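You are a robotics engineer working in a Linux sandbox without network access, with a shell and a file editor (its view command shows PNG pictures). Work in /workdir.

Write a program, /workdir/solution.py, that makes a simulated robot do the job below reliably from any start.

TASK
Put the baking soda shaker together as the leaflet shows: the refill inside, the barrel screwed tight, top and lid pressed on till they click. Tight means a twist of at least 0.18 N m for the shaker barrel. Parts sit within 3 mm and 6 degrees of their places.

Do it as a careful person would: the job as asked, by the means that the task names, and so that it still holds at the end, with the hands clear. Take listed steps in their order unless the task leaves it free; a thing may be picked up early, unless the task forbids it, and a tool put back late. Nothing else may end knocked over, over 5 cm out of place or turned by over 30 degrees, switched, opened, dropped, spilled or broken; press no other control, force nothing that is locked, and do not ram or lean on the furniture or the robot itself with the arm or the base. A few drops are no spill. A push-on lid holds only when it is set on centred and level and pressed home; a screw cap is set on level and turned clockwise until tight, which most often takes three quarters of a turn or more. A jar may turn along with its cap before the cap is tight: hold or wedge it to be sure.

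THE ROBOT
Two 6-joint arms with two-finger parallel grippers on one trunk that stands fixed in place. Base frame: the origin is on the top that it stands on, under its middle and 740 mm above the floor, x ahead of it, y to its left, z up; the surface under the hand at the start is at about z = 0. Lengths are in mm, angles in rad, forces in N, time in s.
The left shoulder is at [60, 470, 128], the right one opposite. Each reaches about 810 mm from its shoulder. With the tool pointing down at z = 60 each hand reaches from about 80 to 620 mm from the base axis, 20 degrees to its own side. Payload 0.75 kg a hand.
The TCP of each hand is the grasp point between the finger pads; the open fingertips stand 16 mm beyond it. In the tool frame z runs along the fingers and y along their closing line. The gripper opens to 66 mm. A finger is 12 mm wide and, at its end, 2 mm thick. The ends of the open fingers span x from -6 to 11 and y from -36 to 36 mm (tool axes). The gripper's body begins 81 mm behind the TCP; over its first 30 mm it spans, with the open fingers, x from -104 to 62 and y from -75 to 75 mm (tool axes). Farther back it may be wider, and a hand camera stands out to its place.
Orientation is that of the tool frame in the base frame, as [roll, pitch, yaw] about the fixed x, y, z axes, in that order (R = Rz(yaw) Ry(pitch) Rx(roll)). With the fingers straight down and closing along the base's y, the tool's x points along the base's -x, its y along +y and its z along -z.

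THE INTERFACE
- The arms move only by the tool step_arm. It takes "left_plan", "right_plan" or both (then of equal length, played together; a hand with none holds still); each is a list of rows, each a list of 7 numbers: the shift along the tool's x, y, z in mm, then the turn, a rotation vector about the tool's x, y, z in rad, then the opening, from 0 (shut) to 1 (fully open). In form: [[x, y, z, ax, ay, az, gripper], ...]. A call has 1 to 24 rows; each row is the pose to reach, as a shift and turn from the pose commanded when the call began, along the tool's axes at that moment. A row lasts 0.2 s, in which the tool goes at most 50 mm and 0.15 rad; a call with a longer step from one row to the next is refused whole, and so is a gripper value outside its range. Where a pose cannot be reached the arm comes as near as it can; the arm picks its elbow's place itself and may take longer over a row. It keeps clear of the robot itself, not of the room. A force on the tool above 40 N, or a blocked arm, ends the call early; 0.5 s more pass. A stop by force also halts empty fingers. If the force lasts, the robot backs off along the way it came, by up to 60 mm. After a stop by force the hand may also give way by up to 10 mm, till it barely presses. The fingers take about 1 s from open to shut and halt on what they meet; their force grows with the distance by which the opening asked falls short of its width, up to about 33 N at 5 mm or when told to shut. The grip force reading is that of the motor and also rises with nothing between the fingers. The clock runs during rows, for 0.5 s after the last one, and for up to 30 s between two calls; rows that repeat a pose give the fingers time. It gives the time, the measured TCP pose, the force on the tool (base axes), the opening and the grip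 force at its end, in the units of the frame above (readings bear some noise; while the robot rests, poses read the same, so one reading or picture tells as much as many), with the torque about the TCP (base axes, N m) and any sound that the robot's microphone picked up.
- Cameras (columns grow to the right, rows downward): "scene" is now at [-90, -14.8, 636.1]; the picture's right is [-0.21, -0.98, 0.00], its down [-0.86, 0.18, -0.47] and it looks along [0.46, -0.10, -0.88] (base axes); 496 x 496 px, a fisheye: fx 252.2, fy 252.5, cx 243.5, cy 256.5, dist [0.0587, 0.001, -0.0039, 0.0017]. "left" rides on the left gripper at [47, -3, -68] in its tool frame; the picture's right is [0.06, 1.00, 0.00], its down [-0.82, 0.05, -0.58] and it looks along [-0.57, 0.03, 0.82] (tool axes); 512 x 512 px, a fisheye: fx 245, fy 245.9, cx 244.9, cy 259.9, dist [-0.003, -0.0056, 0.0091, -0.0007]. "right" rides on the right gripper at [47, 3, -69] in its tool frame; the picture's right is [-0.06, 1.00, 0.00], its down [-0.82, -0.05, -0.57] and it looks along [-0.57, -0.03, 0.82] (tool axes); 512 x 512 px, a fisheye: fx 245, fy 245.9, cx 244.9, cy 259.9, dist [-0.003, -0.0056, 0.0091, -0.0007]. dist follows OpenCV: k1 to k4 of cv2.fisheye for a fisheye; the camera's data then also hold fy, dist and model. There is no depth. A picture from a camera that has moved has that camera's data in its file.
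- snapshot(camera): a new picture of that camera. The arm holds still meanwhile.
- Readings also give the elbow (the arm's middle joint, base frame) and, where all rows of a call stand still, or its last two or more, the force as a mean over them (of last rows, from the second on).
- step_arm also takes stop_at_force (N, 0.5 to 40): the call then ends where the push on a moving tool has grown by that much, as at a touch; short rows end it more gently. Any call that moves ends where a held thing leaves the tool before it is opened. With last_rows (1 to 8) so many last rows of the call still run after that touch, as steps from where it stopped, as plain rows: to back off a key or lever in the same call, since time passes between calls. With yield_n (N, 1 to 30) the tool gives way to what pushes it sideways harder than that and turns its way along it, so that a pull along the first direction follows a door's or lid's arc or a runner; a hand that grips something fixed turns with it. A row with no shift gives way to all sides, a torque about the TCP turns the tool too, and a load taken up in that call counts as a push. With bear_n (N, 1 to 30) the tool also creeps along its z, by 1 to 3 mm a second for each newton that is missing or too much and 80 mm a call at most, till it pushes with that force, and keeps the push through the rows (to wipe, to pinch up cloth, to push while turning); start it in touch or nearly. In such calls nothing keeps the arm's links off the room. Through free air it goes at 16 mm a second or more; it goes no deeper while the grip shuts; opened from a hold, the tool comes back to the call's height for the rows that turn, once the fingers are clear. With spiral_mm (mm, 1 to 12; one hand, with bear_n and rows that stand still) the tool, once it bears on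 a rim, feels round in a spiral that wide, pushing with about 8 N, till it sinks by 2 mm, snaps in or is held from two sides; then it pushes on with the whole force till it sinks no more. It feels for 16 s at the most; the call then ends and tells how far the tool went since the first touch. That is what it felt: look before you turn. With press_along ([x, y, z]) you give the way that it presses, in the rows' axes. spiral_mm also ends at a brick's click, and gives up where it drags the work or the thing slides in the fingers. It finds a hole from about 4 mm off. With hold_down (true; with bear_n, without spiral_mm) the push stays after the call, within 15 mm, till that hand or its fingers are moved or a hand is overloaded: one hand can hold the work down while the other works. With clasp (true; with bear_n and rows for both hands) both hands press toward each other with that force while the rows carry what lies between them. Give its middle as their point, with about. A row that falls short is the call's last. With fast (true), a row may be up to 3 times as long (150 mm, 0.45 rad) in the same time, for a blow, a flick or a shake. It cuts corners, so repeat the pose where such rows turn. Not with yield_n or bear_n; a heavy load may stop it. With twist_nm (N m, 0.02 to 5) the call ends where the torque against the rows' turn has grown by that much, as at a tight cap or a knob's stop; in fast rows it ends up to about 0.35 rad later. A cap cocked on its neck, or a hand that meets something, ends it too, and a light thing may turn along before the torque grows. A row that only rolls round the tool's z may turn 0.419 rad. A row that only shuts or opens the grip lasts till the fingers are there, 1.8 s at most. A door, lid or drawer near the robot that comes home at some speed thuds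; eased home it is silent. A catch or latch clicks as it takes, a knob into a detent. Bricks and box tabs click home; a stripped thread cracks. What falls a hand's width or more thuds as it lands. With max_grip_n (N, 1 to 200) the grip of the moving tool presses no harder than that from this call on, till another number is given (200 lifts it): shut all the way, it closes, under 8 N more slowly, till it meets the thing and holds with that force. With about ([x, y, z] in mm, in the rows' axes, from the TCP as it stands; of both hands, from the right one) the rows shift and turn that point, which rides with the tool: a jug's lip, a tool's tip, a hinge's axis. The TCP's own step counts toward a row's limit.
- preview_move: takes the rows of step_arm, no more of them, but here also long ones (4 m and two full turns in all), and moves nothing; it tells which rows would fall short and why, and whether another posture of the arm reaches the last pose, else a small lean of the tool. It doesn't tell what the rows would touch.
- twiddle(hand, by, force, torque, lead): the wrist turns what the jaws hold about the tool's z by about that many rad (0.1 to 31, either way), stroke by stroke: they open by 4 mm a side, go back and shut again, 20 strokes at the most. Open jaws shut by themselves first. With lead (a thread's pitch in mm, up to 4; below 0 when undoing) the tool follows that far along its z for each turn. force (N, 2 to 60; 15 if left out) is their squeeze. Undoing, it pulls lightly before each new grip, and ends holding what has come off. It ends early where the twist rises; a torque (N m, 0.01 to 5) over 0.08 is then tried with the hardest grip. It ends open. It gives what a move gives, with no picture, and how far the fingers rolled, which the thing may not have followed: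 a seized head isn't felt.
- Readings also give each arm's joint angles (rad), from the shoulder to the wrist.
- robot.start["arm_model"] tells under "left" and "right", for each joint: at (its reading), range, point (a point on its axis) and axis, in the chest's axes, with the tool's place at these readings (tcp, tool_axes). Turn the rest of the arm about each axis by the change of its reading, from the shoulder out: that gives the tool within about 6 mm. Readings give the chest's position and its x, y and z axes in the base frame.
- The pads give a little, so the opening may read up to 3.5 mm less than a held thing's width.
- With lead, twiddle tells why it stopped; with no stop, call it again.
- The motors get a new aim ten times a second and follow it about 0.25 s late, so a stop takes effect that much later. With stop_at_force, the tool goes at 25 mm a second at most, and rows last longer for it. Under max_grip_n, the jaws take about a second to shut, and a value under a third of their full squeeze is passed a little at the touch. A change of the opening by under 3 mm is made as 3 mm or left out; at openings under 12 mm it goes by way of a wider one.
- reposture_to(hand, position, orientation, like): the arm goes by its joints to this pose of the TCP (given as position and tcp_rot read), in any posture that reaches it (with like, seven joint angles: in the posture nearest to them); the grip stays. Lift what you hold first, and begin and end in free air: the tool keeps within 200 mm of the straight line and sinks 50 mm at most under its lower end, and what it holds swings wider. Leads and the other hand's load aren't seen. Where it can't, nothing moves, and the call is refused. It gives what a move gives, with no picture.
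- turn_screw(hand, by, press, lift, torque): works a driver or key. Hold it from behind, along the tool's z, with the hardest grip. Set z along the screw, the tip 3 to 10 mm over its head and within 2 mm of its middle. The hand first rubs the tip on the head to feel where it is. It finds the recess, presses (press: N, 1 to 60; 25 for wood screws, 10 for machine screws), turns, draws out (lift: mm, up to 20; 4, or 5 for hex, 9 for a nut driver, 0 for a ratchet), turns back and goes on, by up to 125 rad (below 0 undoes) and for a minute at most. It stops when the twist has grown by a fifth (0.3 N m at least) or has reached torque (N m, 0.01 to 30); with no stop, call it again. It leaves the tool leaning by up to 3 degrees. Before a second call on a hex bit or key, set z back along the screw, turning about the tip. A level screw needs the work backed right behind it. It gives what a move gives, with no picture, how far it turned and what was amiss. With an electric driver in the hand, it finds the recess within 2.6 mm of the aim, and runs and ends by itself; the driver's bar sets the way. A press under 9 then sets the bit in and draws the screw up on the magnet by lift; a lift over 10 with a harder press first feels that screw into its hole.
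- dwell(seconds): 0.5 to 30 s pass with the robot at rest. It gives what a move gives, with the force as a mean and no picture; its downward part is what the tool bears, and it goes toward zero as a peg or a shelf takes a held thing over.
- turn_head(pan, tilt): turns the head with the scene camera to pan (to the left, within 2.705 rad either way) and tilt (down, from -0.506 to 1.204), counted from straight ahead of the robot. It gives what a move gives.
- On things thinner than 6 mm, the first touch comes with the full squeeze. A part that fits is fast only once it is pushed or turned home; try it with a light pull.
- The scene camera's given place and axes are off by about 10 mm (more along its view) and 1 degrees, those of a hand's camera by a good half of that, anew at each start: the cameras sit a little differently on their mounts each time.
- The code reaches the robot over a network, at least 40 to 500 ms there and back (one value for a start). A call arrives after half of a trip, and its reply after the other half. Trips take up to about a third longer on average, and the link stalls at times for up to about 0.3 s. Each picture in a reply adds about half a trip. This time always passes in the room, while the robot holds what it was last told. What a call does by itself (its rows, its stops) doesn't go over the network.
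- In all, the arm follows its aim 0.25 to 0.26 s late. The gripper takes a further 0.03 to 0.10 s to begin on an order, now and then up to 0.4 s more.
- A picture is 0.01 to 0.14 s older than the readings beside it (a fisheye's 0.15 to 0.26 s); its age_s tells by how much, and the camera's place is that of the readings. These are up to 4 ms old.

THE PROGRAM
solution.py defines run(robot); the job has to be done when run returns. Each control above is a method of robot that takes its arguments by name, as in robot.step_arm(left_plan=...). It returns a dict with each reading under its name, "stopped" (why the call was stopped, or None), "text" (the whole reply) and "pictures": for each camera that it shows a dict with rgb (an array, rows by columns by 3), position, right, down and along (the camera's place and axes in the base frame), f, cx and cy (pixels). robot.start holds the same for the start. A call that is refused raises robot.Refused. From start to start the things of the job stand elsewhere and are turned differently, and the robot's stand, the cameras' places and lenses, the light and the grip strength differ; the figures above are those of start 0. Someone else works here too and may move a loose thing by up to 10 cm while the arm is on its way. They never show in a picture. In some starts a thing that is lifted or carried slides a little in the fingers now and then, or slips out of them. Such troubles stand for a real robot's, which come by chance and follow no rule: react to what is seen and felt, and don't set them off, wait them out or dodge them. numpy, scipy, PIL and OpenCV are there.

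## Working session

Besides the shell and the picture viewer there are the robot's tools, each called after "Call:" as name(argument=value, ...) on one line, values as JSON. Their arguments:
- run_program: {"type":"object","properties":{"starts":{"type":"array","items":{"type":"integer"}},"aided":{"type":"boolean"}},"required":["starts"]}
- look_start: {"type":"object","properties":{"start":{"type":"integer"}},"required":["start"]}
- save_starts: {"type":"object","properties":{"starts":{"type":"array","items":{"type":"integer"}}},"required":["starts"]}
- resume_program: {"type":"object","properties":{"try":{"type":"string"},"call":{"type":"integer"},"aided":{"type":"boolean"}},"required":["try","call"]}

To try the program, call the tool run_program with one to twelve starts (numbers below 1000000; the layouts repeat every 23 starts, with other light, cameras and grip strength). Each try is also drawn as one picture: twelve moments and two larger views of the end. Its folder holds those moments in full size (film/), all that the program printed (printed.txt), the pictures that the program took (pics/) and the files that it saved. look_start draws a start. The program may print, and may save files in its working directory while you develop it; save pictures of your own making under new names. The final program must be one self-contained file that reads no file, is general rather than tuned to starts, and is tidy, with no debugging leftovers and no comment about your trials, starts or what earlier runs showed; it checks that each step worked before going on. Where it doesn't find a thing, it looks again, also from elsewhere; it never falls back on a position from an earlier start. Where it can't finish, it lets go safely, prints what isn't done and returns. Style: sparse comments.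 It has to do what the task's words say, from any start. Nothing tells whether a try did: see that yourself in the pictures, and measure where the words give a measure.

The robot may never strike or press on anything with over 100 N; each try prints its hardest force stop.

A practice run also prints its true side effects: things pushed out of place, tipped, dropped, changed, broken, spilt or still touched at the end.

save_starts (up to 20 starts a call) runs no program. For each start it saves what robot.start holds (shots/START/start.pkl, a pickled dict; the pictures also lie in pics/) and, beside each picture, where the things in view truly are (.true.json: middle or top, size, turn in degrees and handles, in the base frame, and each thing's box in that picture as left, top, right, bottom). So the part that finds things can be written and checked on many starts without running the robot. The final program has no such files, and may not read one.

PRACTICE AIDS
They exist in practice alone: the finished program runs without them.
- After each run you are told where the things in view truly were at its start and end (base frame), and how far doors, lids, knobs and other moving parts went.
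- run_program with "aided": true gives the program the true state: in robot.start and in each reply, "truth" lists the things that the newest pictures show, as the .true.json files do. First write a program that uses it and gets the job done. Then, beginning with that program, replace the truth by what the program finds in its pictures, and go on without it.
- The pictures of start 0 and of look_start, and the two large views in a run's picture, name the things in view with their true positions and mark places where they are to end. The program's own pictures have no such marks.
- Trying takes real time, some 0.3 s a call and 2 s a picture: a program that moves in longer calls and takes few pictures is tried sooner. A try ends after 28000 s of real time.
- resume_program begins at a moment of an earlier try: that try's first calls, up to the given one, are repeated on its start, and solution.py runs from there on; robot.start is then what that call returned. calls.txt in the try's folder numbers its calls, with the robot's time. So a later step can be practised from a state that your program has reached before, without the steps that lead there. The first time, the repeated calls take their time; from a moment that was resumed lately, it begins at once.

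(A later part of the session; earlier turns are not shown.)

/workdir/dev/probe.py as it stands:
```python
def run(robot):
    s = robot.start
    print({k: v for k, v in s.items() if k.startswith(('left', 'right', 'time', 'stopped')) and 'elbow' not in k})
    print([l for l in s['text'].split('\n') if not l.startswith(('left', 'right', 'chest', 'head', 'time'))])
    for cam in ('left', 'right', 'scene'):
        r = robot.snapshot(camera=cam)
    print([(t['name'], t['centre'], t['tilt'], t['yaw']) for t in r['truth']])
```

```bash
cd /workdir && cat dev/recov.py; cat dev/pics.py | head -40; awk '{printf "%s:%s:%s  ", $1,$2,substr($4,1,4)} NR%10==0{print ""}' runs/073_start168/calls.txt | tail -28
```

```text
# rows of pictures round each extra survey of the given runs (the survey after setting the cup is left out)
import glob,cv2,numpy as np,os,sys
rows=[]; S=256
for d in sorted(sum((glob.glob(f'/workdir/runs/{int(r):03d}_start*') for r in sys.argv[1:]),[])):
    pics=sorted((int(os.path.basename(f).split('_')[0]),f) for f in glob.glob(d+'/pics/*.png'))
    heads=[n for n,f in pics if 'scene' in f][2:]
    def tuning(h): return sum('right' in f for n,f in [p for p in pics if p[0]>h][:6])==6 and h<130
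    skip=[h for h in heads if tuning(h)][-1:]
    for h in heads:
        if h in skip or len(heads)==1: continue
        fs=[f for n,f in pics if n<h][-4:]+[f for n,f in pics if n>=h][:2]
        fs=[fs[0]]*(6-len(fs))+fs
        ims=[]
        for f in fs:
            im=cv2.resize(cv2.imread(f),(S,S),interpolation=cv2.INTER_AREA); im=(255*(im/255.)**0.8).astype(np.uint8)
            cv2.putText(im,d.split('start')[1]+' '+os.path.basename(f)[:-4],(4,16),0,0.55,(0,255,255),2); ims.append(im)
        rows.append(np.hstack(ims))
print(len(rows))
for k in range(0,len(rows),7): cv2.imwrite(f'/tmp/m{k//7}.png',np.vstack(rows[k:k+7]))
import sys,glob,cv2,os,numpy as np
run,st=sys.argv[1].split('.'); d=f'/workdir/runs/{int(run):03d}_start{st}/pics'
a,b=int(sys.argv[2]),int(sys.argv[3]); S=int(sys.argv[4]) if len(sys.argv)>4 else 320
fs=[f for f in sorted(glob.glob(d+'/*.png')) if a<=int(os.path.basename(f)[:3])<=b]
ims=[]
for f in fs:
    im=cv2.resize(cv2.imread(f),(S,S),interpolation=cv2.INTER_AREA); im=(255*(im/255.)**0.8).astype(np.uint8); cv2.putText(im,os.path.basename(f)[:-4],(4,16),0,0.55,(0,255,255),2); ims.append(im)
c=1600//S; r=(len(ims)+c-1)//c; M=np.zeros((r*S,c*S,3),np.uint8)
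for i,im in enumerate(ims): M[i//c*S:(i//c+1)*S,i%c*S:(i%c+1)*S]=im
cv2.imwrite(sys.argv[5] if len(sys.argv)>5 else '/tmp/a.png',M); print(len(ims))
281:419.4:step  282:419.6:snap  283:424.5:step  284:425.4:step  285:426.5:repo  286:431.6:step  287:432.7:step  288:432.9:snap  289:434.7:step  290:434.9:snap  
291:436.2:step  292:437.2:step  293:438.1:step  294:438.4:snap  295:440.4:step  296:441.3:step  297:441.6:snap  298:442.8:step  299:443.1:snap  300:444.9:step  
301:445.9:step  302:447.4:step  303:447.6:snap  304:449.4:step  305:454.1:step  306:455.3:step  307:455.6:snap  308:457.2:step  309:458.8:step  310:459.8:step  
311:461.4:step  312:463.0:step  313:464.0:step  314:464.2:snap  315:465.9:step  316:466.9:step  317:467.1:snap  318:468.4:step  319:469.3:step  320:470.3:step  
321:470.5:snap  322:472.0:step  323:472.2:snap  324:473.7:step  325:474.7:step  326:476.2:step  327:476.5:snap  328:479.4:step  329:482.8:step  330:483.9:step  
331:484.2:snap  332:486.3:step  333:487.3:step  334:487.5:snap  335:489.5:step  336:489.7:snap  337:492.1:step  338:493.3:step  339:494.4:step  340:496.4:step  
341:500.8:step  342:501.9:step  343:502.2:snap  344:508.1:step  345:509.1:step  346:510.1:repo  347:512.8:step  348:513.8:step  349:514.0:snap  350:515.8:step  
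351:516.0:snap  352:517.4:step  353:518.3:step  354:519.3:step  355:519.5:snap  356:521.1:step  357:522.1:step  358:522.3:snap  359:523.6:step  360:523.8:snap  
361:526.3:step  362:527.2:step  363:528.8:step  364:529.0:snap  365:532.7:step  366:534.3:step  367:535.2:step  368:537.9:step  369:538.8:step  370:539.8:repo  
371:541.0:turn  372:541.3:snap  373:545.6:step  374:546.5:step  375:546.8:snap  376:549.1:step  377:551.9:step  378:552.8:step  379:553.7:repo  380:555.4:turn  
381:555.6:snap  382:560.6:step  383:561.7:step  384:561.9:snap  385:564.5:step  386:564.8:snap  387:566.1:step  388:567.1:step  389:568.0:step  390:568.2:snap  
391:570.1:step  392:571.1:step  393:571.4:snap  394:572.7:step  395:572.9:snap  396:575.4:step  397:576.4:step  398:577.9:step  399:578.1:snap  400:580.8:step  
401:581.7:step  402:582.0:snap  403:583.5:step  404:585.4:step  405:587.0:step  406:588.5:step  407:590.2:step  408:591.1:step  409:591.3:snap  410:593.8:step  
411:594.0:snap  412:595.4:step  413:596.4:step  414:596.6:snap  415:598.4:step  416:598.6:snap  417:600.0:step  418:600.2:snap  419:602.7:step  420:603.7:step  
421:606.6:step  422:608.2:step  423:609.1:step  424:610.0:step  425:612.8:step  426:613.7:step  427:614.7:repo  428:615.9:turn  429:616.1:snap  430:619.9:step  
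431:620.9:step  432:621.1:snap  433:623.7:step  434:623.9:snap  435:625.3:step  436:626.2:step  437:626.5:snap  438:628.1:step  439:629.0:step  440:629.2:snap  
441:630.6:step  442:630.8:snap  443:633.2:step  444:634.1:step  445:635.7:step  446:635.9:snap  447:638.6:step  448:641.4:step  449:642.6:step  450:642.8:snap  
451:645.0:step  452:645.9:step  453:646.2:snap  454:648.3:step  455:648.5:snap  456:650.2:step  457:652.2:step  458:653.4:step  459:655.2:step  460:659.5:step  
461:660.7:step  462:660.9:snap  463:666.0:step  464:666.9:step  465:667.8:repo  466:670.3:step  467:671.3:step  468:671.5:snap  469:673.5:step  470:674.5:step  
471:674.7:snap  472:676.3:step  473:677.2:step  474:678.1:step  475:678.4:snap  476:680.6:step  477:681.5:step  478:681.7:snap  479:683.1:step  480:683.3:snap  
481:685.1:step  482:686.0:step  483:687.5:step  484:687.8:snap  485:690.8:step  486:695.0:step  487:696.1:step  488:696.4:snap  489:698.7:step  490:699.7:step  
491:699.9:snap  492:701.7:step  493:701.9:snap  494:704.0:step  495:704.2:snap  496:706.6:step  497:707.8:step  498:709.3:step  499:710.8:step  500:712.0:step  
501:713.1:step  502:714.9:step  503:716.7:step  504:718.4:step  505:720.2:step  506:721.7:step  507:722.7:step  508:724.8:step  509:729.1:step  510:730.2:step  
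511:730.5:snap  512:735.1:step  513:736.0:step  514:736.3:snap  515:737.9:step  516:738.2:snap  517:739.5:step  518:740.5:step  519:741.4:step  520:741.6:snap  
521:743.3:step  522:743.6:snap  523:745.6:step  524:746.5:step  525:748.1:step  526:748.3:snap  527:751.3:step  528:755.5:step  529:756.6:step  530:756.8:snap  
531:759.1:step  532:760.0:step  533:760.2:snap  534:762.2:step  535:762.4:snap  536:764.1:step  537:764.4:snap  538:766.3:step  539:766.5:snap  540:768.5:step  
541:769.6:step  542:770.8:step  543:772.4:step  544:773.3:step  545:774.2:step  546:775.4:step  547:777.2:step  548:778.9:step  549:780.4:step  550:781.4:step  
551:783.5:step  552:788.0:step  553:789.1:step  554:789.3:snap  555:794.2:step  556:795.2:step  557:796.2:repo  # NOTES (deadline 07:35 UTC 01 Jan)
```

View /workdir/runs/073_start168/film.png

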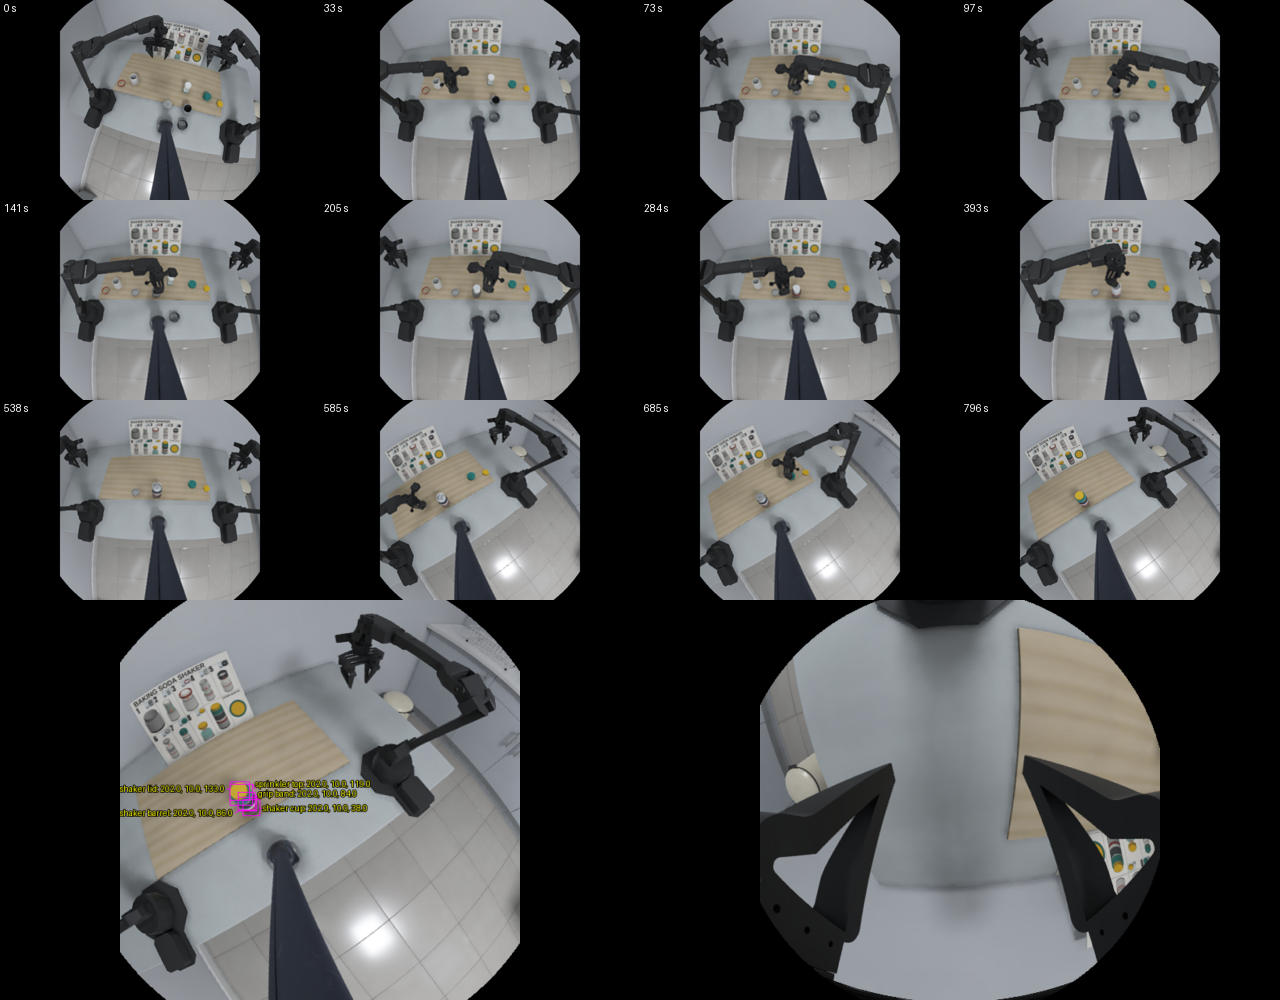

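```bash
cd /workdir && ls runs/073_start168/pics | awk '{printf "%s ", $1}' | tr ' ' '\n' | awk -F_ '$1>=430 && $1<=490' | tr '\n' ' '; python3 dev/pics.py 73.168 432 485 320 /tmp/a.png
```

```text
430_left.json 430_left.png 434_left.json 434_left.png 437_left.json 437_left.png 439_left.json 439_left.png 443_left.json 443_left.png 446_left.json 446_left.png 454_left.json 454_left.png 456_left.json 456_left.png 459_left.json 459_left.png 461_left.json 461_left.png 463_left.json 463_left.png 474_scene.json 474_scene.png 477_left.json 477_left.png 479_left.json 479_left.png 482_left.json 482_left.png 485_left.json 485_left.png 487_left.json 487_left.png 15
```

View /tmp/a.png

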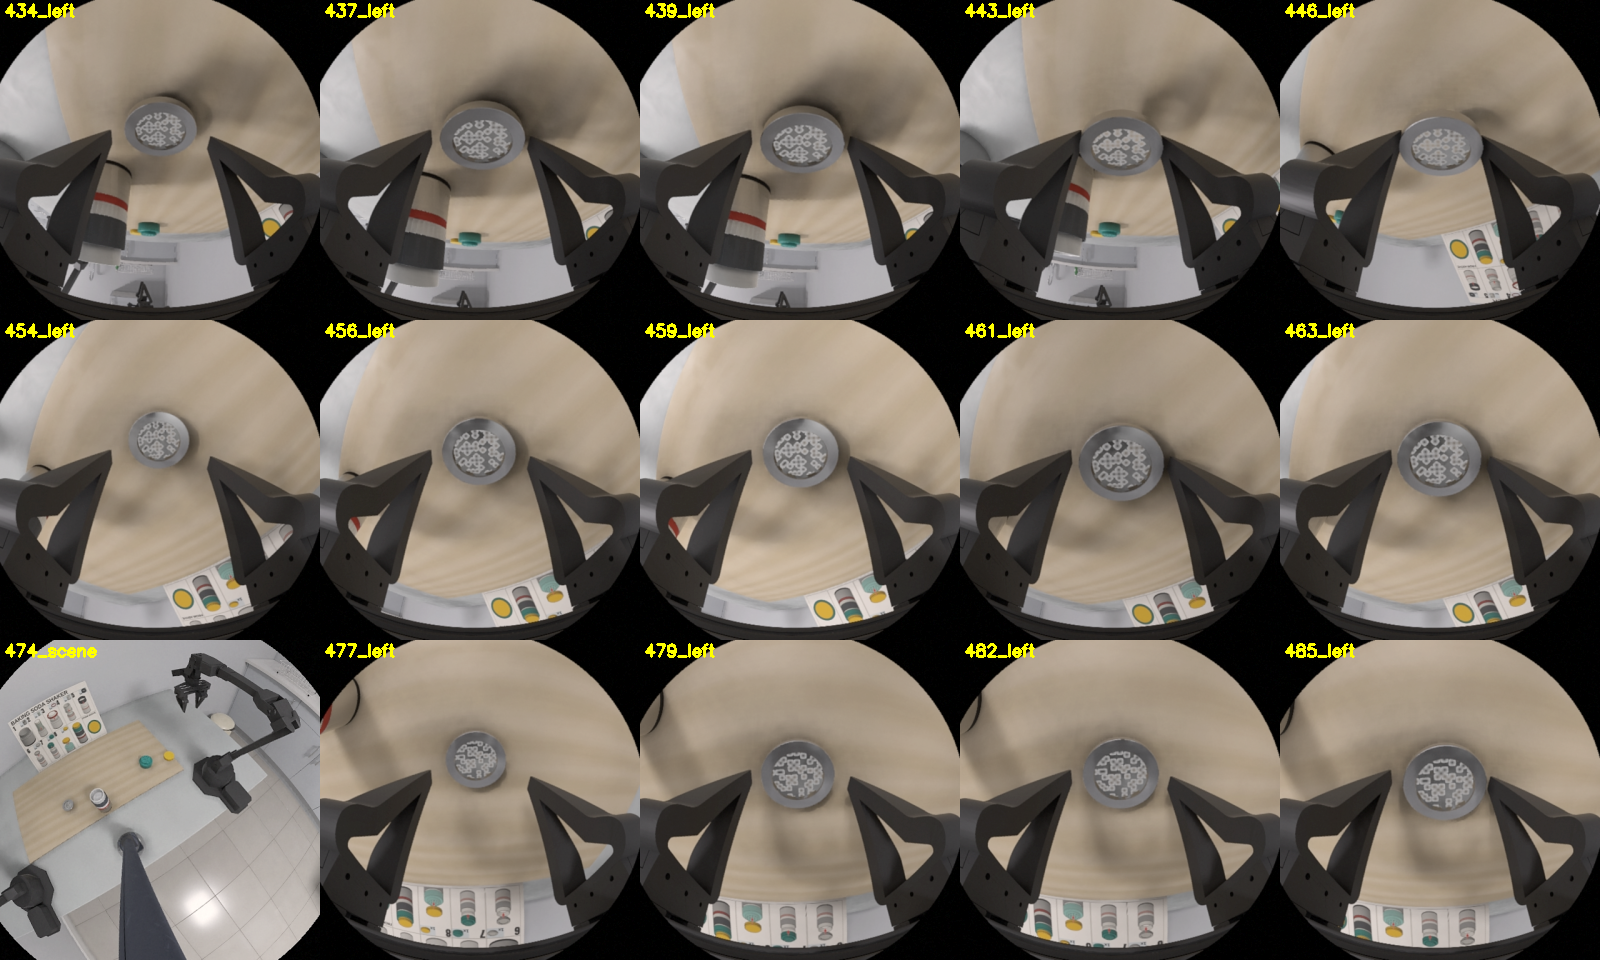

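```bash
cd /workdir && cp dev/probe.py solution.py && sed -n 416,428p runs/073_start168/calls.txt
```

```text
416 598.6 s snapshot
417 600.0 s step_arm
418 600.2 s snapshot
419 602.7 s step_arm
420 603.7 s step_arm
421 606.6 s step_arm
422 608.2 s step_arm
423 609.1 s step_arm
424 610.0 s step_arm
425 612.8 s step_arm
426 613.7 s step_arm
427 614.7 s reposture_to
428 615.9 s turn_head
```

Call:
resume_program(try="073_start168", call=421, aided=true)

```text
start 168: the program ran to its end; ended at 608 s after 3 calls; force stops 1, the hardest at 40 N; side effects: none; picture: runs/074_start168/film.png
truly, at the start (base frame, mm): shaker cup middle [148.0, -104.0, 35.0], turned -15.0 degrees; baking soda refill middle [290.0, -80.0, 50.0], turned -126.0 degrees; shaker seal middle [231.0, 382.0, 13.0], turned 82.0 degrees; grip band middle [47.0, -100.0, 14.0], turned -116.0 degrees; lump sieve middle [155.0, 20.0, 14.0], turned 121.0 degrees; shaker barrel middle [272.0, 289.0, 38.0], turned 148.0 degrees; sprinkler top middle [284.0, -241.0, 25.0], turned 74.0 degrees; shaker lid middle [258.0, -351.0, 15.0], turned -95.0 degrees; shaker board middle [370.0, 30.0, 5.0], turned -90.0 degrees; shaker leaflet middle [677.0, 30.0, 133.0], turned -90.0 degrees
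truly, at the end (base frame, mm): shaker cup middle [202.0, 10.0, 38.0], turned 52.0 degrees; baking soda refill middle [202.0, 9.0, 55.0], turned 143.0 degrees; shaker seal middle [202.0, 11.0, 53.0], turned 131.0 degrees; grip band middle [202.0, 10.0, 84.0], turned -78.0 degrees; lump sieve middle [293.0, 148.0, 17.0], turned 89.0 degrees; shaker barrel middle [202.0, 10.0, 86.0], turned -152.0 degrees; sprinkler top middle [284.0, -241.0, 25.0], turned 74.0 degrees; shaker lid middle [258.0, -351.0, 15.0], turned -95.0 degrees; shaker board middle [370.0, 30.0, 5.0], turned -90.0 degrees; shaker leaflet middle [677.0, 30.0, 133.0], turned -90.0 degrees
{'stopped': 'stopped in row 4 (left hand): the held thing left the tool; the commanded pose is now the measured one', 'time_s': 606.6, 'left_position': [294.7, 147.5, 66.9], 'left_tcp_rot': [3.114, -0.03, 2.201], 'left_ft_force': [0.8, -0.5, 0.9], 'left_ft_torque': [0.22, 0.07, -0.05], 'left_width': 23.5, 'left_grip_force': 0.0, 'left_joint angles': [0.955, 0.269, 0.0, 1.77, -0.03, 1.134, 0.026], 'right_position': [298.5, -469.2, 223.1], 'right_tcp_rot': [-3.14, -0.059, -3.123], 'right_ft_force': [0.1, 0.0, -0.9], 'right_ft_torque': [0.02, 0.01, -0.03], 'right_width': 65.8, 'right_grip_force': 0.0, 'right_joint angles': [0.005, -0.358, 0.0, 1.955, -0.002, 1.606, -0.016], "left joints allow a turn about the tool's z of": [2.967, -2.967], 'stopped in row 4 (left hand)': 'the held thing left the tool; the commanded pose is now the measured one'}
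['stops so far: 1, the hardest at 40 N', 'stopped in row 4 (left hand): the held thing left the tool; the commanded pose is now the measured one']
[('shaker cup', [202.0, 10.0, 38.0], 0, 52.0), ('baking soda refill', [202.0, 9.0, 55.0], 0, 143.0), ('shaker seal', [202.0, 11.0, 53.0], 0, 131.0), ('grip band', [202.0, 10.0, 84.0], 0, -78.0), ('lump sieve', [293.0, 148.0, 17.0], 0, 89.0), ('shaker barrel', [202.0, 10.0, 86.0], 0, -152.0), ('sprinkler top', [284.0, -241.0, 25.0], 0, 74.0), ('shaker lid', [258.0, -351.0, 15.0], 0, -95.0), ('shaker board', [370.0, 30.0, 5.0], 0, -90.0), ('shaker leaflet', [677.0, 30.0, 133.0], 0, -90.0)]
```

```bash
cd /workdir && (diff -q solution.py dev/solution_final72.py || true) && awk '{printf "%s:%s:%s  ", $1,$2,substr($4,1,4)} NR%10==0{print ""}' runs/073_start168/calls.txt | sed -n 17,30p
```

```text
Files solution.py and dev/solution_final72.py differ
161:237.6:snap  162:239.7:step  163:239.9:snap  164:241.5:step  165:241.8:snap  166:243.7:step  167:244.0:snap  168:245.5:step  169:247.1:step  170:248.2:step  
171:249.4:step  172:250.8:step  173:251.0:snap  174:252.3:step  175:252.6:snap  176:253.9:step  177:254.2:snap  178:255.5:step  179:255.7:snap  180:257.1:step  
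181:257.3:snap  182:258.8:step  183:260.6:step  184:262.3:step  185:264.0:step  186:265.7:step  187:267.5:step  188:269.2:step  189:270.8:step  190:272.4:step  
191:274.2:step  192:275.3:step  193:276.8:step  194:278.0:step  195:278.2:snap  196:282.9:step  197:283.9:step  198:284.1:snap  199:287.1:step  200:288.0:step  
201:288.2:snap  202:290.2:step  203:290.4:snap  204:291.9:step  205:292.1:snap  206:294.5:step  207:294.8:snap  208:296.9:step  209:297.9:step  210:299.4:step  
211:299.6:snap  212:302.2:step  213:306.4:step  214:307.3:step  215:307.5:snap  216:309.6:step  217:310.7:step  218:310.9:snap  219:313.0:step  220:313.3:snap  
221:314.8:step  222:315.1:snap  223:317.0:step  224:317.2:snap  225:318.7:step  226:319.1:snap  227:320.6:step  228:320.9:snap  229:322.6:step  230:322.8:snap  
231:324.6:step  232:327.2:step  233:329.7:step  234:332.4:step  235:334.4:step  236:335.7:step  237:336.9:step  238:338.4:step  239:340.2:step  240:345.8:step  
241:351.4:step  242:352.9:step  243:354.0:step  244:354.3:snap  245:356.2:step  246:356.5:snap  247:358.0:step  248:358.9:step  249:360.6:step  250:361.5:step  
251:362.8:step  252:365.4:step  253:367.9:step  254:370.4:step  255:373.0:step  256:374.5:step  257:375.9:step  258:377.4:step  259:379.4:step  260:381.4:step  
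261:387.0:step  262:392.7:step  263:394.4:step  264:395.6:step  265:395.8:snap  266:397.5:step  267:397.7:snap  268:399.3:step  269:400.2:step  270:401.2:step  
271:403.0:step  272:404.0:step  273:405.3:step  274:407.9:step  275:410.4:step  276:412.1:step  277:413.4:step  278:414.5:step  279:416.5:step  280:418.3:step  
281:419.4:step  282:419.6:snap  283:424.5:step  284:425.4:step  285:426.5:repo  286:431.6:step  287:432.7:step  288:432.9:snap  289:434.7:step  290:434.9:snap  
291:436.2:step  292:437.2:step  293:438.1:step  294:438.4:snap  295:440.4:step  296:441.3:step  297:441.6:snap  298:442.8:step  299:443.1:snap  300:444.9:step  
```

Call:
resume_program(try="073_start168", call=276, aided=true)

```text
start 168: the program ran to its end; ended at 413 s after 3 calls; force stops 0; side effects: sh barrel is still touched; picture: runs/075_start168/film.png
truly, at the start (base frame, mm): shaker cup middle [148.0, -104.0, 35.0], turned -15.0 degrees; baking soda refill middle [290.0, -80.0, 50.0], turned -126.0 degrees; shaker seal middle [231.0, 382.0, 13.0], turned 82.0 degrees; grip band middle [47.0, -100.0, 14.0], turned -116.0 degrees; lump sieve middle [155.0, 20.0, 14.0], turned 121.0 degrees; shaker barrel middle [272.0, 289.0, 38.0], turned 148.0 degrees; sprinkler top middle [284.0, -241.0, 25.0], turned 74.0 degrees; shaker lid middle [258.0, -351.0, 15.0], turned -95.0 degrees; shaker board middle [370.0, 30.0, 5.0], turned -90.0 degrees; shaker leaflet middle [677.0, 30.0, 133.0], turned -90.0 degrees
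truly, at the end (base frame, mm): shaker cup middle [201.0, 13.0, 38.0], turned 52.0 degrees; baking soda refill middle [201.0, 12.0, 55.0], turned 142.0 degrees; shaker seal middle [201.0, 13.0, 53.0], turned 131.0 degrees; grip band middle [47.0, -100.0, 14.0], turned -116.0 degrees; lump sieve middle [210.0, 155.0, 17.0], turned 56.0 degrees; shaker barrel middle [201.0, 13.0, 86.0], turned -153.0 degrees; sprinkler top middle [284.0, -241.0, 25.0], turned 74.0 degrees; shaker lid middle [258.0, -351.0, 15.0], turned -95.0 degrees; shaker board middle [370.0, 30.0, 5.0], turned -90.0 degrees
{'stopped': 'stopped in row 3 (left hand): the torque grew by the amount asked; the commanded pose is now the measured one', 'time_s': 412.1, 'left_position': [206.4, 17.6, 84.6], 'left_tcp_rot': [3.1, -0.044, 1.902], 'left_ft_force': [-2.0, 7.1, -0.2], 'left_ft_torque': [-0.33, 0.03, -0.07], 'left_width': 51.0, 'left_grip_force': 30.7, 'left_joint angles': [1.274, 0.496, 0.0, 1.344, -0.042, 1.347, 0.044], 'right_position': [297.8, -470.1, 230.3], 'right_tcp_rot': [3.135, -0.038, -3.119], 'right_ft_force': [0.1, 0.0, -0.9], 'right_ft_torque': [0.02, 0.01, -0.05], 'right_width': 66.0, 'right_grip_force': 0.0, 'right_joint angles': [-0.005, -0.375, 0.0, 1.943, 0.005, 1.613, -0.028], "left joints allow a turn about the tool's z of": [2.967, -2.967], 'stopped in row 3 (left hand)': 'the torque grew by the amount asked; the commanded pose is now the measured one'}
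['stopped in row 3 (left hand): the torque grew by the amount asked; the commanded pose is now the measured one']
[('shaker cup', [201.0, 13.0, 38.0], 0, 52.0), ('baking soda refill', [201.0, 12.0, 55.0], 0, 142.0), ('shaker seal', [201.0, 13.0, 53.0], 0, 131.0), ('grip band', [47.0, -100.0, 14.0], 0, -116.0), ('lump sieve', [210.0, 155.0, 17.0], 0, 56.0), ('shaker barrel', [201.0, 13.0, 86.0], 0, -153.0), ('sprinkler top', [284.0, -241.0, 25.0], 0, 74.0), ('shaker lid', [258.0, -351.0, 15.0], 0, -95.0), ('shaker board', [370.0, 30.0, 5.0], 0, -90.0)]
```

Call:
resume_program(try="073_start168", call=277, aided=true)

```text
start 168: the program ran to its end; ended at 415 s after 3 calls; force stops 0; side effects: sh barrel is still touched; picture: runs/076_start168/film.png
truly, at the start (base frame, mm): shaker cup middle [148.0, -104.0, 35.0], turned -15.0 degrees; baking soda refill middle [290.0, -80.0, 50.0], turned -126.0 degrees; shaker seal middle [231.0, 382.0, 13.0], turned 82.0 degrees; grip band middle [47.0, -100.0, 14.0], turned -116.0 degrees; lump sieve middle [155.0, 20.0, 14.0], turned 121.0 degrees; shaker barrel middle [272.0, 289.0, 38.0], turned 148.0 degrees; sprinkler top middle [284.0, -241.0, 25.0], turned 74.0 degrees; shaker lid middle [258.0, -351.0, 15.0], turned -95.0 degrees; shaker board middle [370.0, 30.0, 5.0], turned -90.0 degrees; shaker leaflet middle [677.0, 30.0, 133.0], turned -90.0 degrees
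truly, at the end (base frame, mm): shaker cup middle [202.0, 10.0, 40.0], turned 52.0 degrees; baking soda refill middle [202.0, 9.0, 57.0], turned 142.0 degrees; shaker seal middle [202.0, 11.0, 55.0], turned 131.0 degrees; grip band middle [47.0, -100.0, 14.0], turned -116.0 degrees; lump sieve middle [210.0, 155.0, 17.0], turned 56.0 degrees; shaker barrel middle [202.0, 10.0, 88.0], turned -153.0 degrees; sprinkler top middle [284.0, -241.0, 25.0], turned 74.0 degrees; shaker lid middle [258.0, -351.0, 15.0], turned -95.0 degrees; shaker board middle [370.0, 30.0, 5.0], turned -90.0 degrees
{'stopped': None, 'time_s': 413.4, 'left_position': [207.1, 15.5, 86.6], 'left_tcp_rot': [3.1, -0.035, 1.906], 'left_ft_force': [2.0, -5.5, -2.4], 'left_mean force': [0.53, -2.32, -3.25], 'left_ft_torque': [0.23, 0.14, 0.01], 'left_width': 51.0, 'left_grip_force': 30.7, 'left_joint angles': [1.274, 0.496, 0.0, 1.337, -0.04, 1.346, 0.047], 'right_position': [297.8, -470.2, 230.1], 'right_tcp_rot': [3.135, -0.038, -3.119], 'right_ft_force': [0.4, 0.3, -0.9], 'right_mean force': [-0.06, 0.03, 0.32], 'right_ft_torque': [-0.01, 0.0, 0.0], 'right_width': 66.0, 'right_grip_force': 0.1, 'right_joint angles': [-0.005, -0.375, 0.0, 1.943, 0.005, 1.613, -0.028], "left joints allow a turn about the tool's z of": [2.967, -2.967]}
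[]
[('shaker cup', [202.0, 10.0, 40.0], 0, 52.0), ('baking soda refill', [202.0, 9.0, 57.0], 0, 142.0), ('shaker seal', [202.0, 11.0, 55.0], 0, 131.0), ('grip band', [47.0, -100.0, 14.0], 0, -116.0), ('lump sieve', [210.0, 155.0, 17.0], 0, 56.0), ('shaker barrel', [202.0, 10.0, 88.0], 0, -153.0), ('sprinkler top', [284.0, -241.0, 25.0], 0, 74.0), ('shaker lid', [258.0, -351.0, 15.0], 0, -95.0), ('shaker board', [370.0, 30.0, 5.0], 0, -90.0)]
```

Call:
resume_program(try="073_start168", call=345, aided=true)

```text
start 168: the program ran to its end; ended at 510 s after 3 calls; force stops 1, the hardest at 40 N; side effects: none; picture: runs/077_start168/film.png
truly, at the start (base frame, mm): shaker cup middle [148.0, -104.0, 35.0], turned -15.0 degrees; baking soda refill middle [290.0, -80.0, 50.0], turned -126.0 degrees; shaker seal middle [231.0, 382.0, 13.0], turned 82.0 degrees; grip band middle [47.0, -100.0, 14.0], turned -116.0 degrees; lump sieve middle [155.0, 20.0, 14.0], turned 121.0 degrees; shaker barrel middle [272.0, 289.0, 38.0], turned 148.0 degrees; sprinkler top middle [284.0, -241.0, 25.0], turned 74.0 degrees; shaker lid middle [258.0, -351.0, 15.0], turned -95.0 degrees; shaker board middle [370.0, 30.0, 5.0], turned -90.0 degrees; shaker leaflet middle [677.0, 30.0, 133.0], turned -90.0 degrees
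truly, at the end (base frame, mm): shaker cup middle [202.0, 10.0, 38.0], turned 52.0 degrees; baking soda refill middle [202.0, 9.0, 55.0], turned 143.0 degrees; grip band middle [202.0, 10.0, 84.0], turned -78.0 degrees; lump sieve middle [210.0, 155.0, 17.0], turned 56.0 degrees; shaker barrel middle [202.0, 10.0, 86.0], turned -152.0 degrees; sprinkler top middle [284.0, -241.0, 25.0], turned 74.0 degrees; shaker lid middle [258.0, -351.0, 15.0], turned -95.0 degrees
{'stopped': None, 'time_s': 509.1, 'left_position': [295.9, 475.3, 229.5], 'left_tcp_rot': [3.096, -0.028, -3.1], 'left_ft_force': [0.0, 0.7, -0.2], 'left_ft_torque': [0.0, 0.01, -0.03], 'left_width': 66.0, 'left_grip_force': 0.0, 'left_joint angles': [0.014, -0.386, 0.0, 1.957, -0.044, 1.604, 0.054], 'right_position': [299.6, -469.5, 223.3], 'right_tcp_rot': [3.109, -0.054, -3.121], 'right_ft_force': [-0.1, 0.1, -5.5], 'right_ft_torque': [-0.01, -0.13, -0.03], 'right_width': 65.8, 'right_grip_force': 0.0, 'right_joint angles': [-0.024, -0.356, 0.0, 1.951, 0.031, 1.602, -0.044], "right joints allow a turn about the tool's z of": [2.967, -2.967]}
['stops so far: 1, the hardest at 40 N']
[('shaker cup', [202.0, 10.0, 38.0], 0, 52.0), ('baking soda refill', [202.0, 9.0, 55.0], 0, 143.0), ('grip band', [202.0, 10.0, 84.0], 0, -78.0), ('lump sieve', [210.0, 155.0, 17.0], 0, 56.0), ('shaker barrel', [202.0, 10.0, 86.0], 0, -152.0), ('sprinkler top', [284.0, -241.0, 25.0], 0, 74.0), ('shaker lid', [258.0, -351.0, 15.0], 0, -95.0)]
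```

Call:
resume_program(try="073_start168", call=278, aided=true)

```text
start 168: the program ran to its end; ended at 416 s after 3 calls; force stops 0; side effects: none; picture: runs/078_start168/film.png
truly, at the start (base frame, mm): shaker cup middle [148.0, -104.0, 35.0], turned -15.0 degrees; baking soda refill middle [290.0, -80.0, 50.0], turned -126.0 degrees; shaker seal middle [231.0, 382.0, 13.0], turned 82.0 degrees; grip band middle [47.0, -100.0, 14.0], turned -116.0 degrees; lump sieve middle [155.0, 20.0, 14.0], turned 121.0 degrees; shaker barrel middle [272.0, 289.0, 38.0], turned 148.0 degrees; sprinkler top middle [284.0, -241.0, 25.0], turned 74.0 degrees; shaker lid middle [258.0, -351.0, 15.0], turned -95.0 degrees; shaker board middle [370.0, 30.0, 5.0], turned -90.0 degrees; shaker leaflet middle [677.0, 30.0, 133.0], turned -90.0 degrees
truly, at the end (base frame, mm): shaker cup middle [202.0, 10.0, 38.0], turned 52.0 degrees; baking soda refill middle [202.0, 9.0, 55.0], turned 143.0 degrees; shaker seal middle [202.0, 11.0, 53.0], turned 131.0 degrees; grip band middle [47.0, -100.0, 14.0], turned -116.0 degrees; lump sieve middle [210.0, 155.0, 17.0], turned 56.0 degrees; shaker barrel middle [202.0, 10.0, 86.0], turned -152.0 degrees; sprinkler top middle [284.0, -241.0, 25.0], turned 74.0 degrees; shaker lid middle [258.0, -351.0, 15.0], turned -95.0 degrees; shaker board middle [370.0, 30.0, 5.0], turned -90.0 degrees
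{'stopped': None, 'time_s': 414.5, 'left_position': [206.8, 15.3, 87.0], 'left_tcp_rot': [3.101, -0.033, 1.906], 'left_ft_force': [0.4, -0.7, -4.9], 'left_mean force': [0.52, -2.52, -4.74], 'left_ft_torque': [-0.05, -0.12, -0.03], 'left_width': 66.0, 'left_grip_force': 0.0, 'left_joint angles': [1.274, 0.496, 0.0, 1.337, -0.038, 1.346, 0.045], 'right_position': [297.8, -470.2, 230.1], 'right_tcp_rot': [3.135, -0.038, -3.119], 'right_ft_force': [0.4, 0.3, -0.9], 'right_mean force': [-0.06, 0.04, 0.28], 'right_ft_torque': [-0.01, 0.0, 0.0], 'right_width': 66.0, 'right_grip_force': 0.1, 'right_joint angles': [-0.005, -0.375, 0.0, 1.943, 0.005, 1.613, -0.028], "left joints allow a turn about the tool's z of": [2.967, -2.967]}
[]
[('shaker cup', [202.0, 10.0, 38.0], 0, 52.0), ('baking soda refill', [202.0, 9.0, 55.0], 0, 143.0), ('shaker seal', [202.0, 11.0, 53.0], 0, 131.0), ('grip band', [47.0, -100.0, 14.0], 0, -116.0), ('lump sieve', [210.0, 155.0, 17.0], 0, 56.0), ('shaker barrel', [202.0, 10.0, 86.0], 0, -152.0), ('sprinkler top', [284.0, -241.0, 25.0], 0, 74.0), ('shaker lid', [258.0, -351.0, 15.0], 0, -95.0), ('shaker board', [370.0, 30.0, 5.0], 0, -90.0)]
```

Call:
resume_program(try="073_start168", call=310, aided=true)

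```text
start 168: the program ran to its end; ended at 461 s after 3 calls; force stops 1, the hardest at 40 N; side effects: none; picture: runs/079_start168/film.png
truly, at the start (base frame, mm): shaker cup middle [148.0, -104.0, 35.0], turned -15.0 degrees; baking soda refill middle [290.0, -80.0, 50.0], turned -126.0 degrees; shaker seal middle [231.0, 382.0, 13.0], turned 82.0 degrees; grip band middle [47.0, -100.0, 14.0], turned -116.0 degrees; lump sieve middle [155.0, 20.0, 14.0], turned 121.0 degrees; shaker barrel middle [272.0, 289.0, 38.0], turned 148.0 degrees; sprinkler top middle [284.0, -241.0, 25.0], turned 74.0 degrees; shaker lid middle [258.0, -351.0, 15.0], turned -95.0 degrees; shaker board middle [370.0, 30.0, 5.0], turned -90.0 degrees; shaker leaflet middle [677.0, 30.0, 133.0], turned -90.0 degrees
truly, at the end (base frame, mm): shaker cup middle [202.0, 10.0, 38.0], turned 52.0 degrees; baking soda refill middle [202.0, 9.0, 55.0], turned 143.0 degrees; grip band middle [235.0, -137.0, 23.0], turned -9.0 degrees; lump sieve middle [210.0, 155.0, 17.0], turned 56.0 degrees; shaker barrel middle [202.0, 10.0, 86.0], turned -152.0 degrees; sprinkler top middle [284.0, -241.0, 25.0], turned 74.0 degrees; shaker lid middle [258.0, -351.0, 15.0], turned -95.0 degrees; shaker board middle [370.0, 30.0, 5.0], turned -90.0 degrees
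{'stopped': 'stopped in row 1 (right hand): the force on the tool passed its limit at 40 N (the readings are from after the stop); the commanded pose is now the measured one', 'time_s': 459.8, 'left_position': [295.7, 475.3, 229.8], 'left_tcp_rot': [3.096, -0.028, -3.1], 'left_ft_force': [-0.8, 0.8, -0.4], 'left_mean force': [-1.13, 0.17, -0.7], 'left_ft_torque': [-0.04, -0.02, -0.02], 'left_width': 66.0, 'left_grip_force': 0.0, 'left_joint angles': [0.014, -0.387, 0.0, 1.957, -0.044, 1.604, 0.054], 'right_position': [236.1, -144.7, 44.8], 'right_tcp_rot': [3.131, -0.368, -2.468], 'right_ft_force': [-1.0, -1.4, -4.0], 'right_mean force': [1.21, 0.95, 12.55], 'right_ft_torque': [0.15, -0.13, -0.02], 'right_width': 35.8, 'right_grip_force': 0.1, 'right_joint angles': [1.005, 0.414, 0.0, 1.67, 0.131, 1.405, 0.29], "right joints allow a turn about the tool's z of": [2.618, -3.316], 'stopped in row 1 (right hand)': 'the force on the tool passed its limit at 40 N (the readings are from after the stop); the commanded pose is now the measured one'}
['stops so far: 1, the hardest at 40 N', 'stopped in row 1 (right hand): the force on the tool passed its limit at 40 N (the readings are from after the stop); the commanded pose is now the measured one']
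[('shaker cup', [202.0, 10.0, 38.0], 0, 52.0), ('baking soda refill', [202.0, 9.0, 55.0], 0, 143.0), ('grip band', [235.0, -137.0, 23.0], 0, -9.0), ('lump sieve', [210.0, 155.0, 17.0], 0, 56.0), ('shaker barrel', [202.0, 10.0, 86.0], 0, -152.0), ('sprinkler top', [284.0, -241.0, 25.0], 0, 74.0), ('shaker lid', [258.0, -351.0, 15.0], 0, -95.0), ('shaker board', [370.0, 30.0, 5.0], 0, -90.0)]
```

```bash
cd /workdir && cp dev/solution_final72.py solution.py && diff solution.py dev/solution_final72.py; cat dev/sum.sh
```

```text
cd /workdir; for d in runs/$(printf %03d $1)_start*; do echo "== $d  snaps $(grep -c "< step_arm .*heard: snap" $d/say.txt) insp $(grep -c INSPECT $d/say.txt) gates $(grep -c ' gate ' $d/say.txt) picks $(grep -c gripped $d/say.txt) twiststop $(grep -c 'torque grew' $d/say.txt)"; grep "FAILED\|  < \|Traceback" $d/say.txt | grep -v "\['heard: snap'\]\|torque grew" | cut -c1-190; done
```

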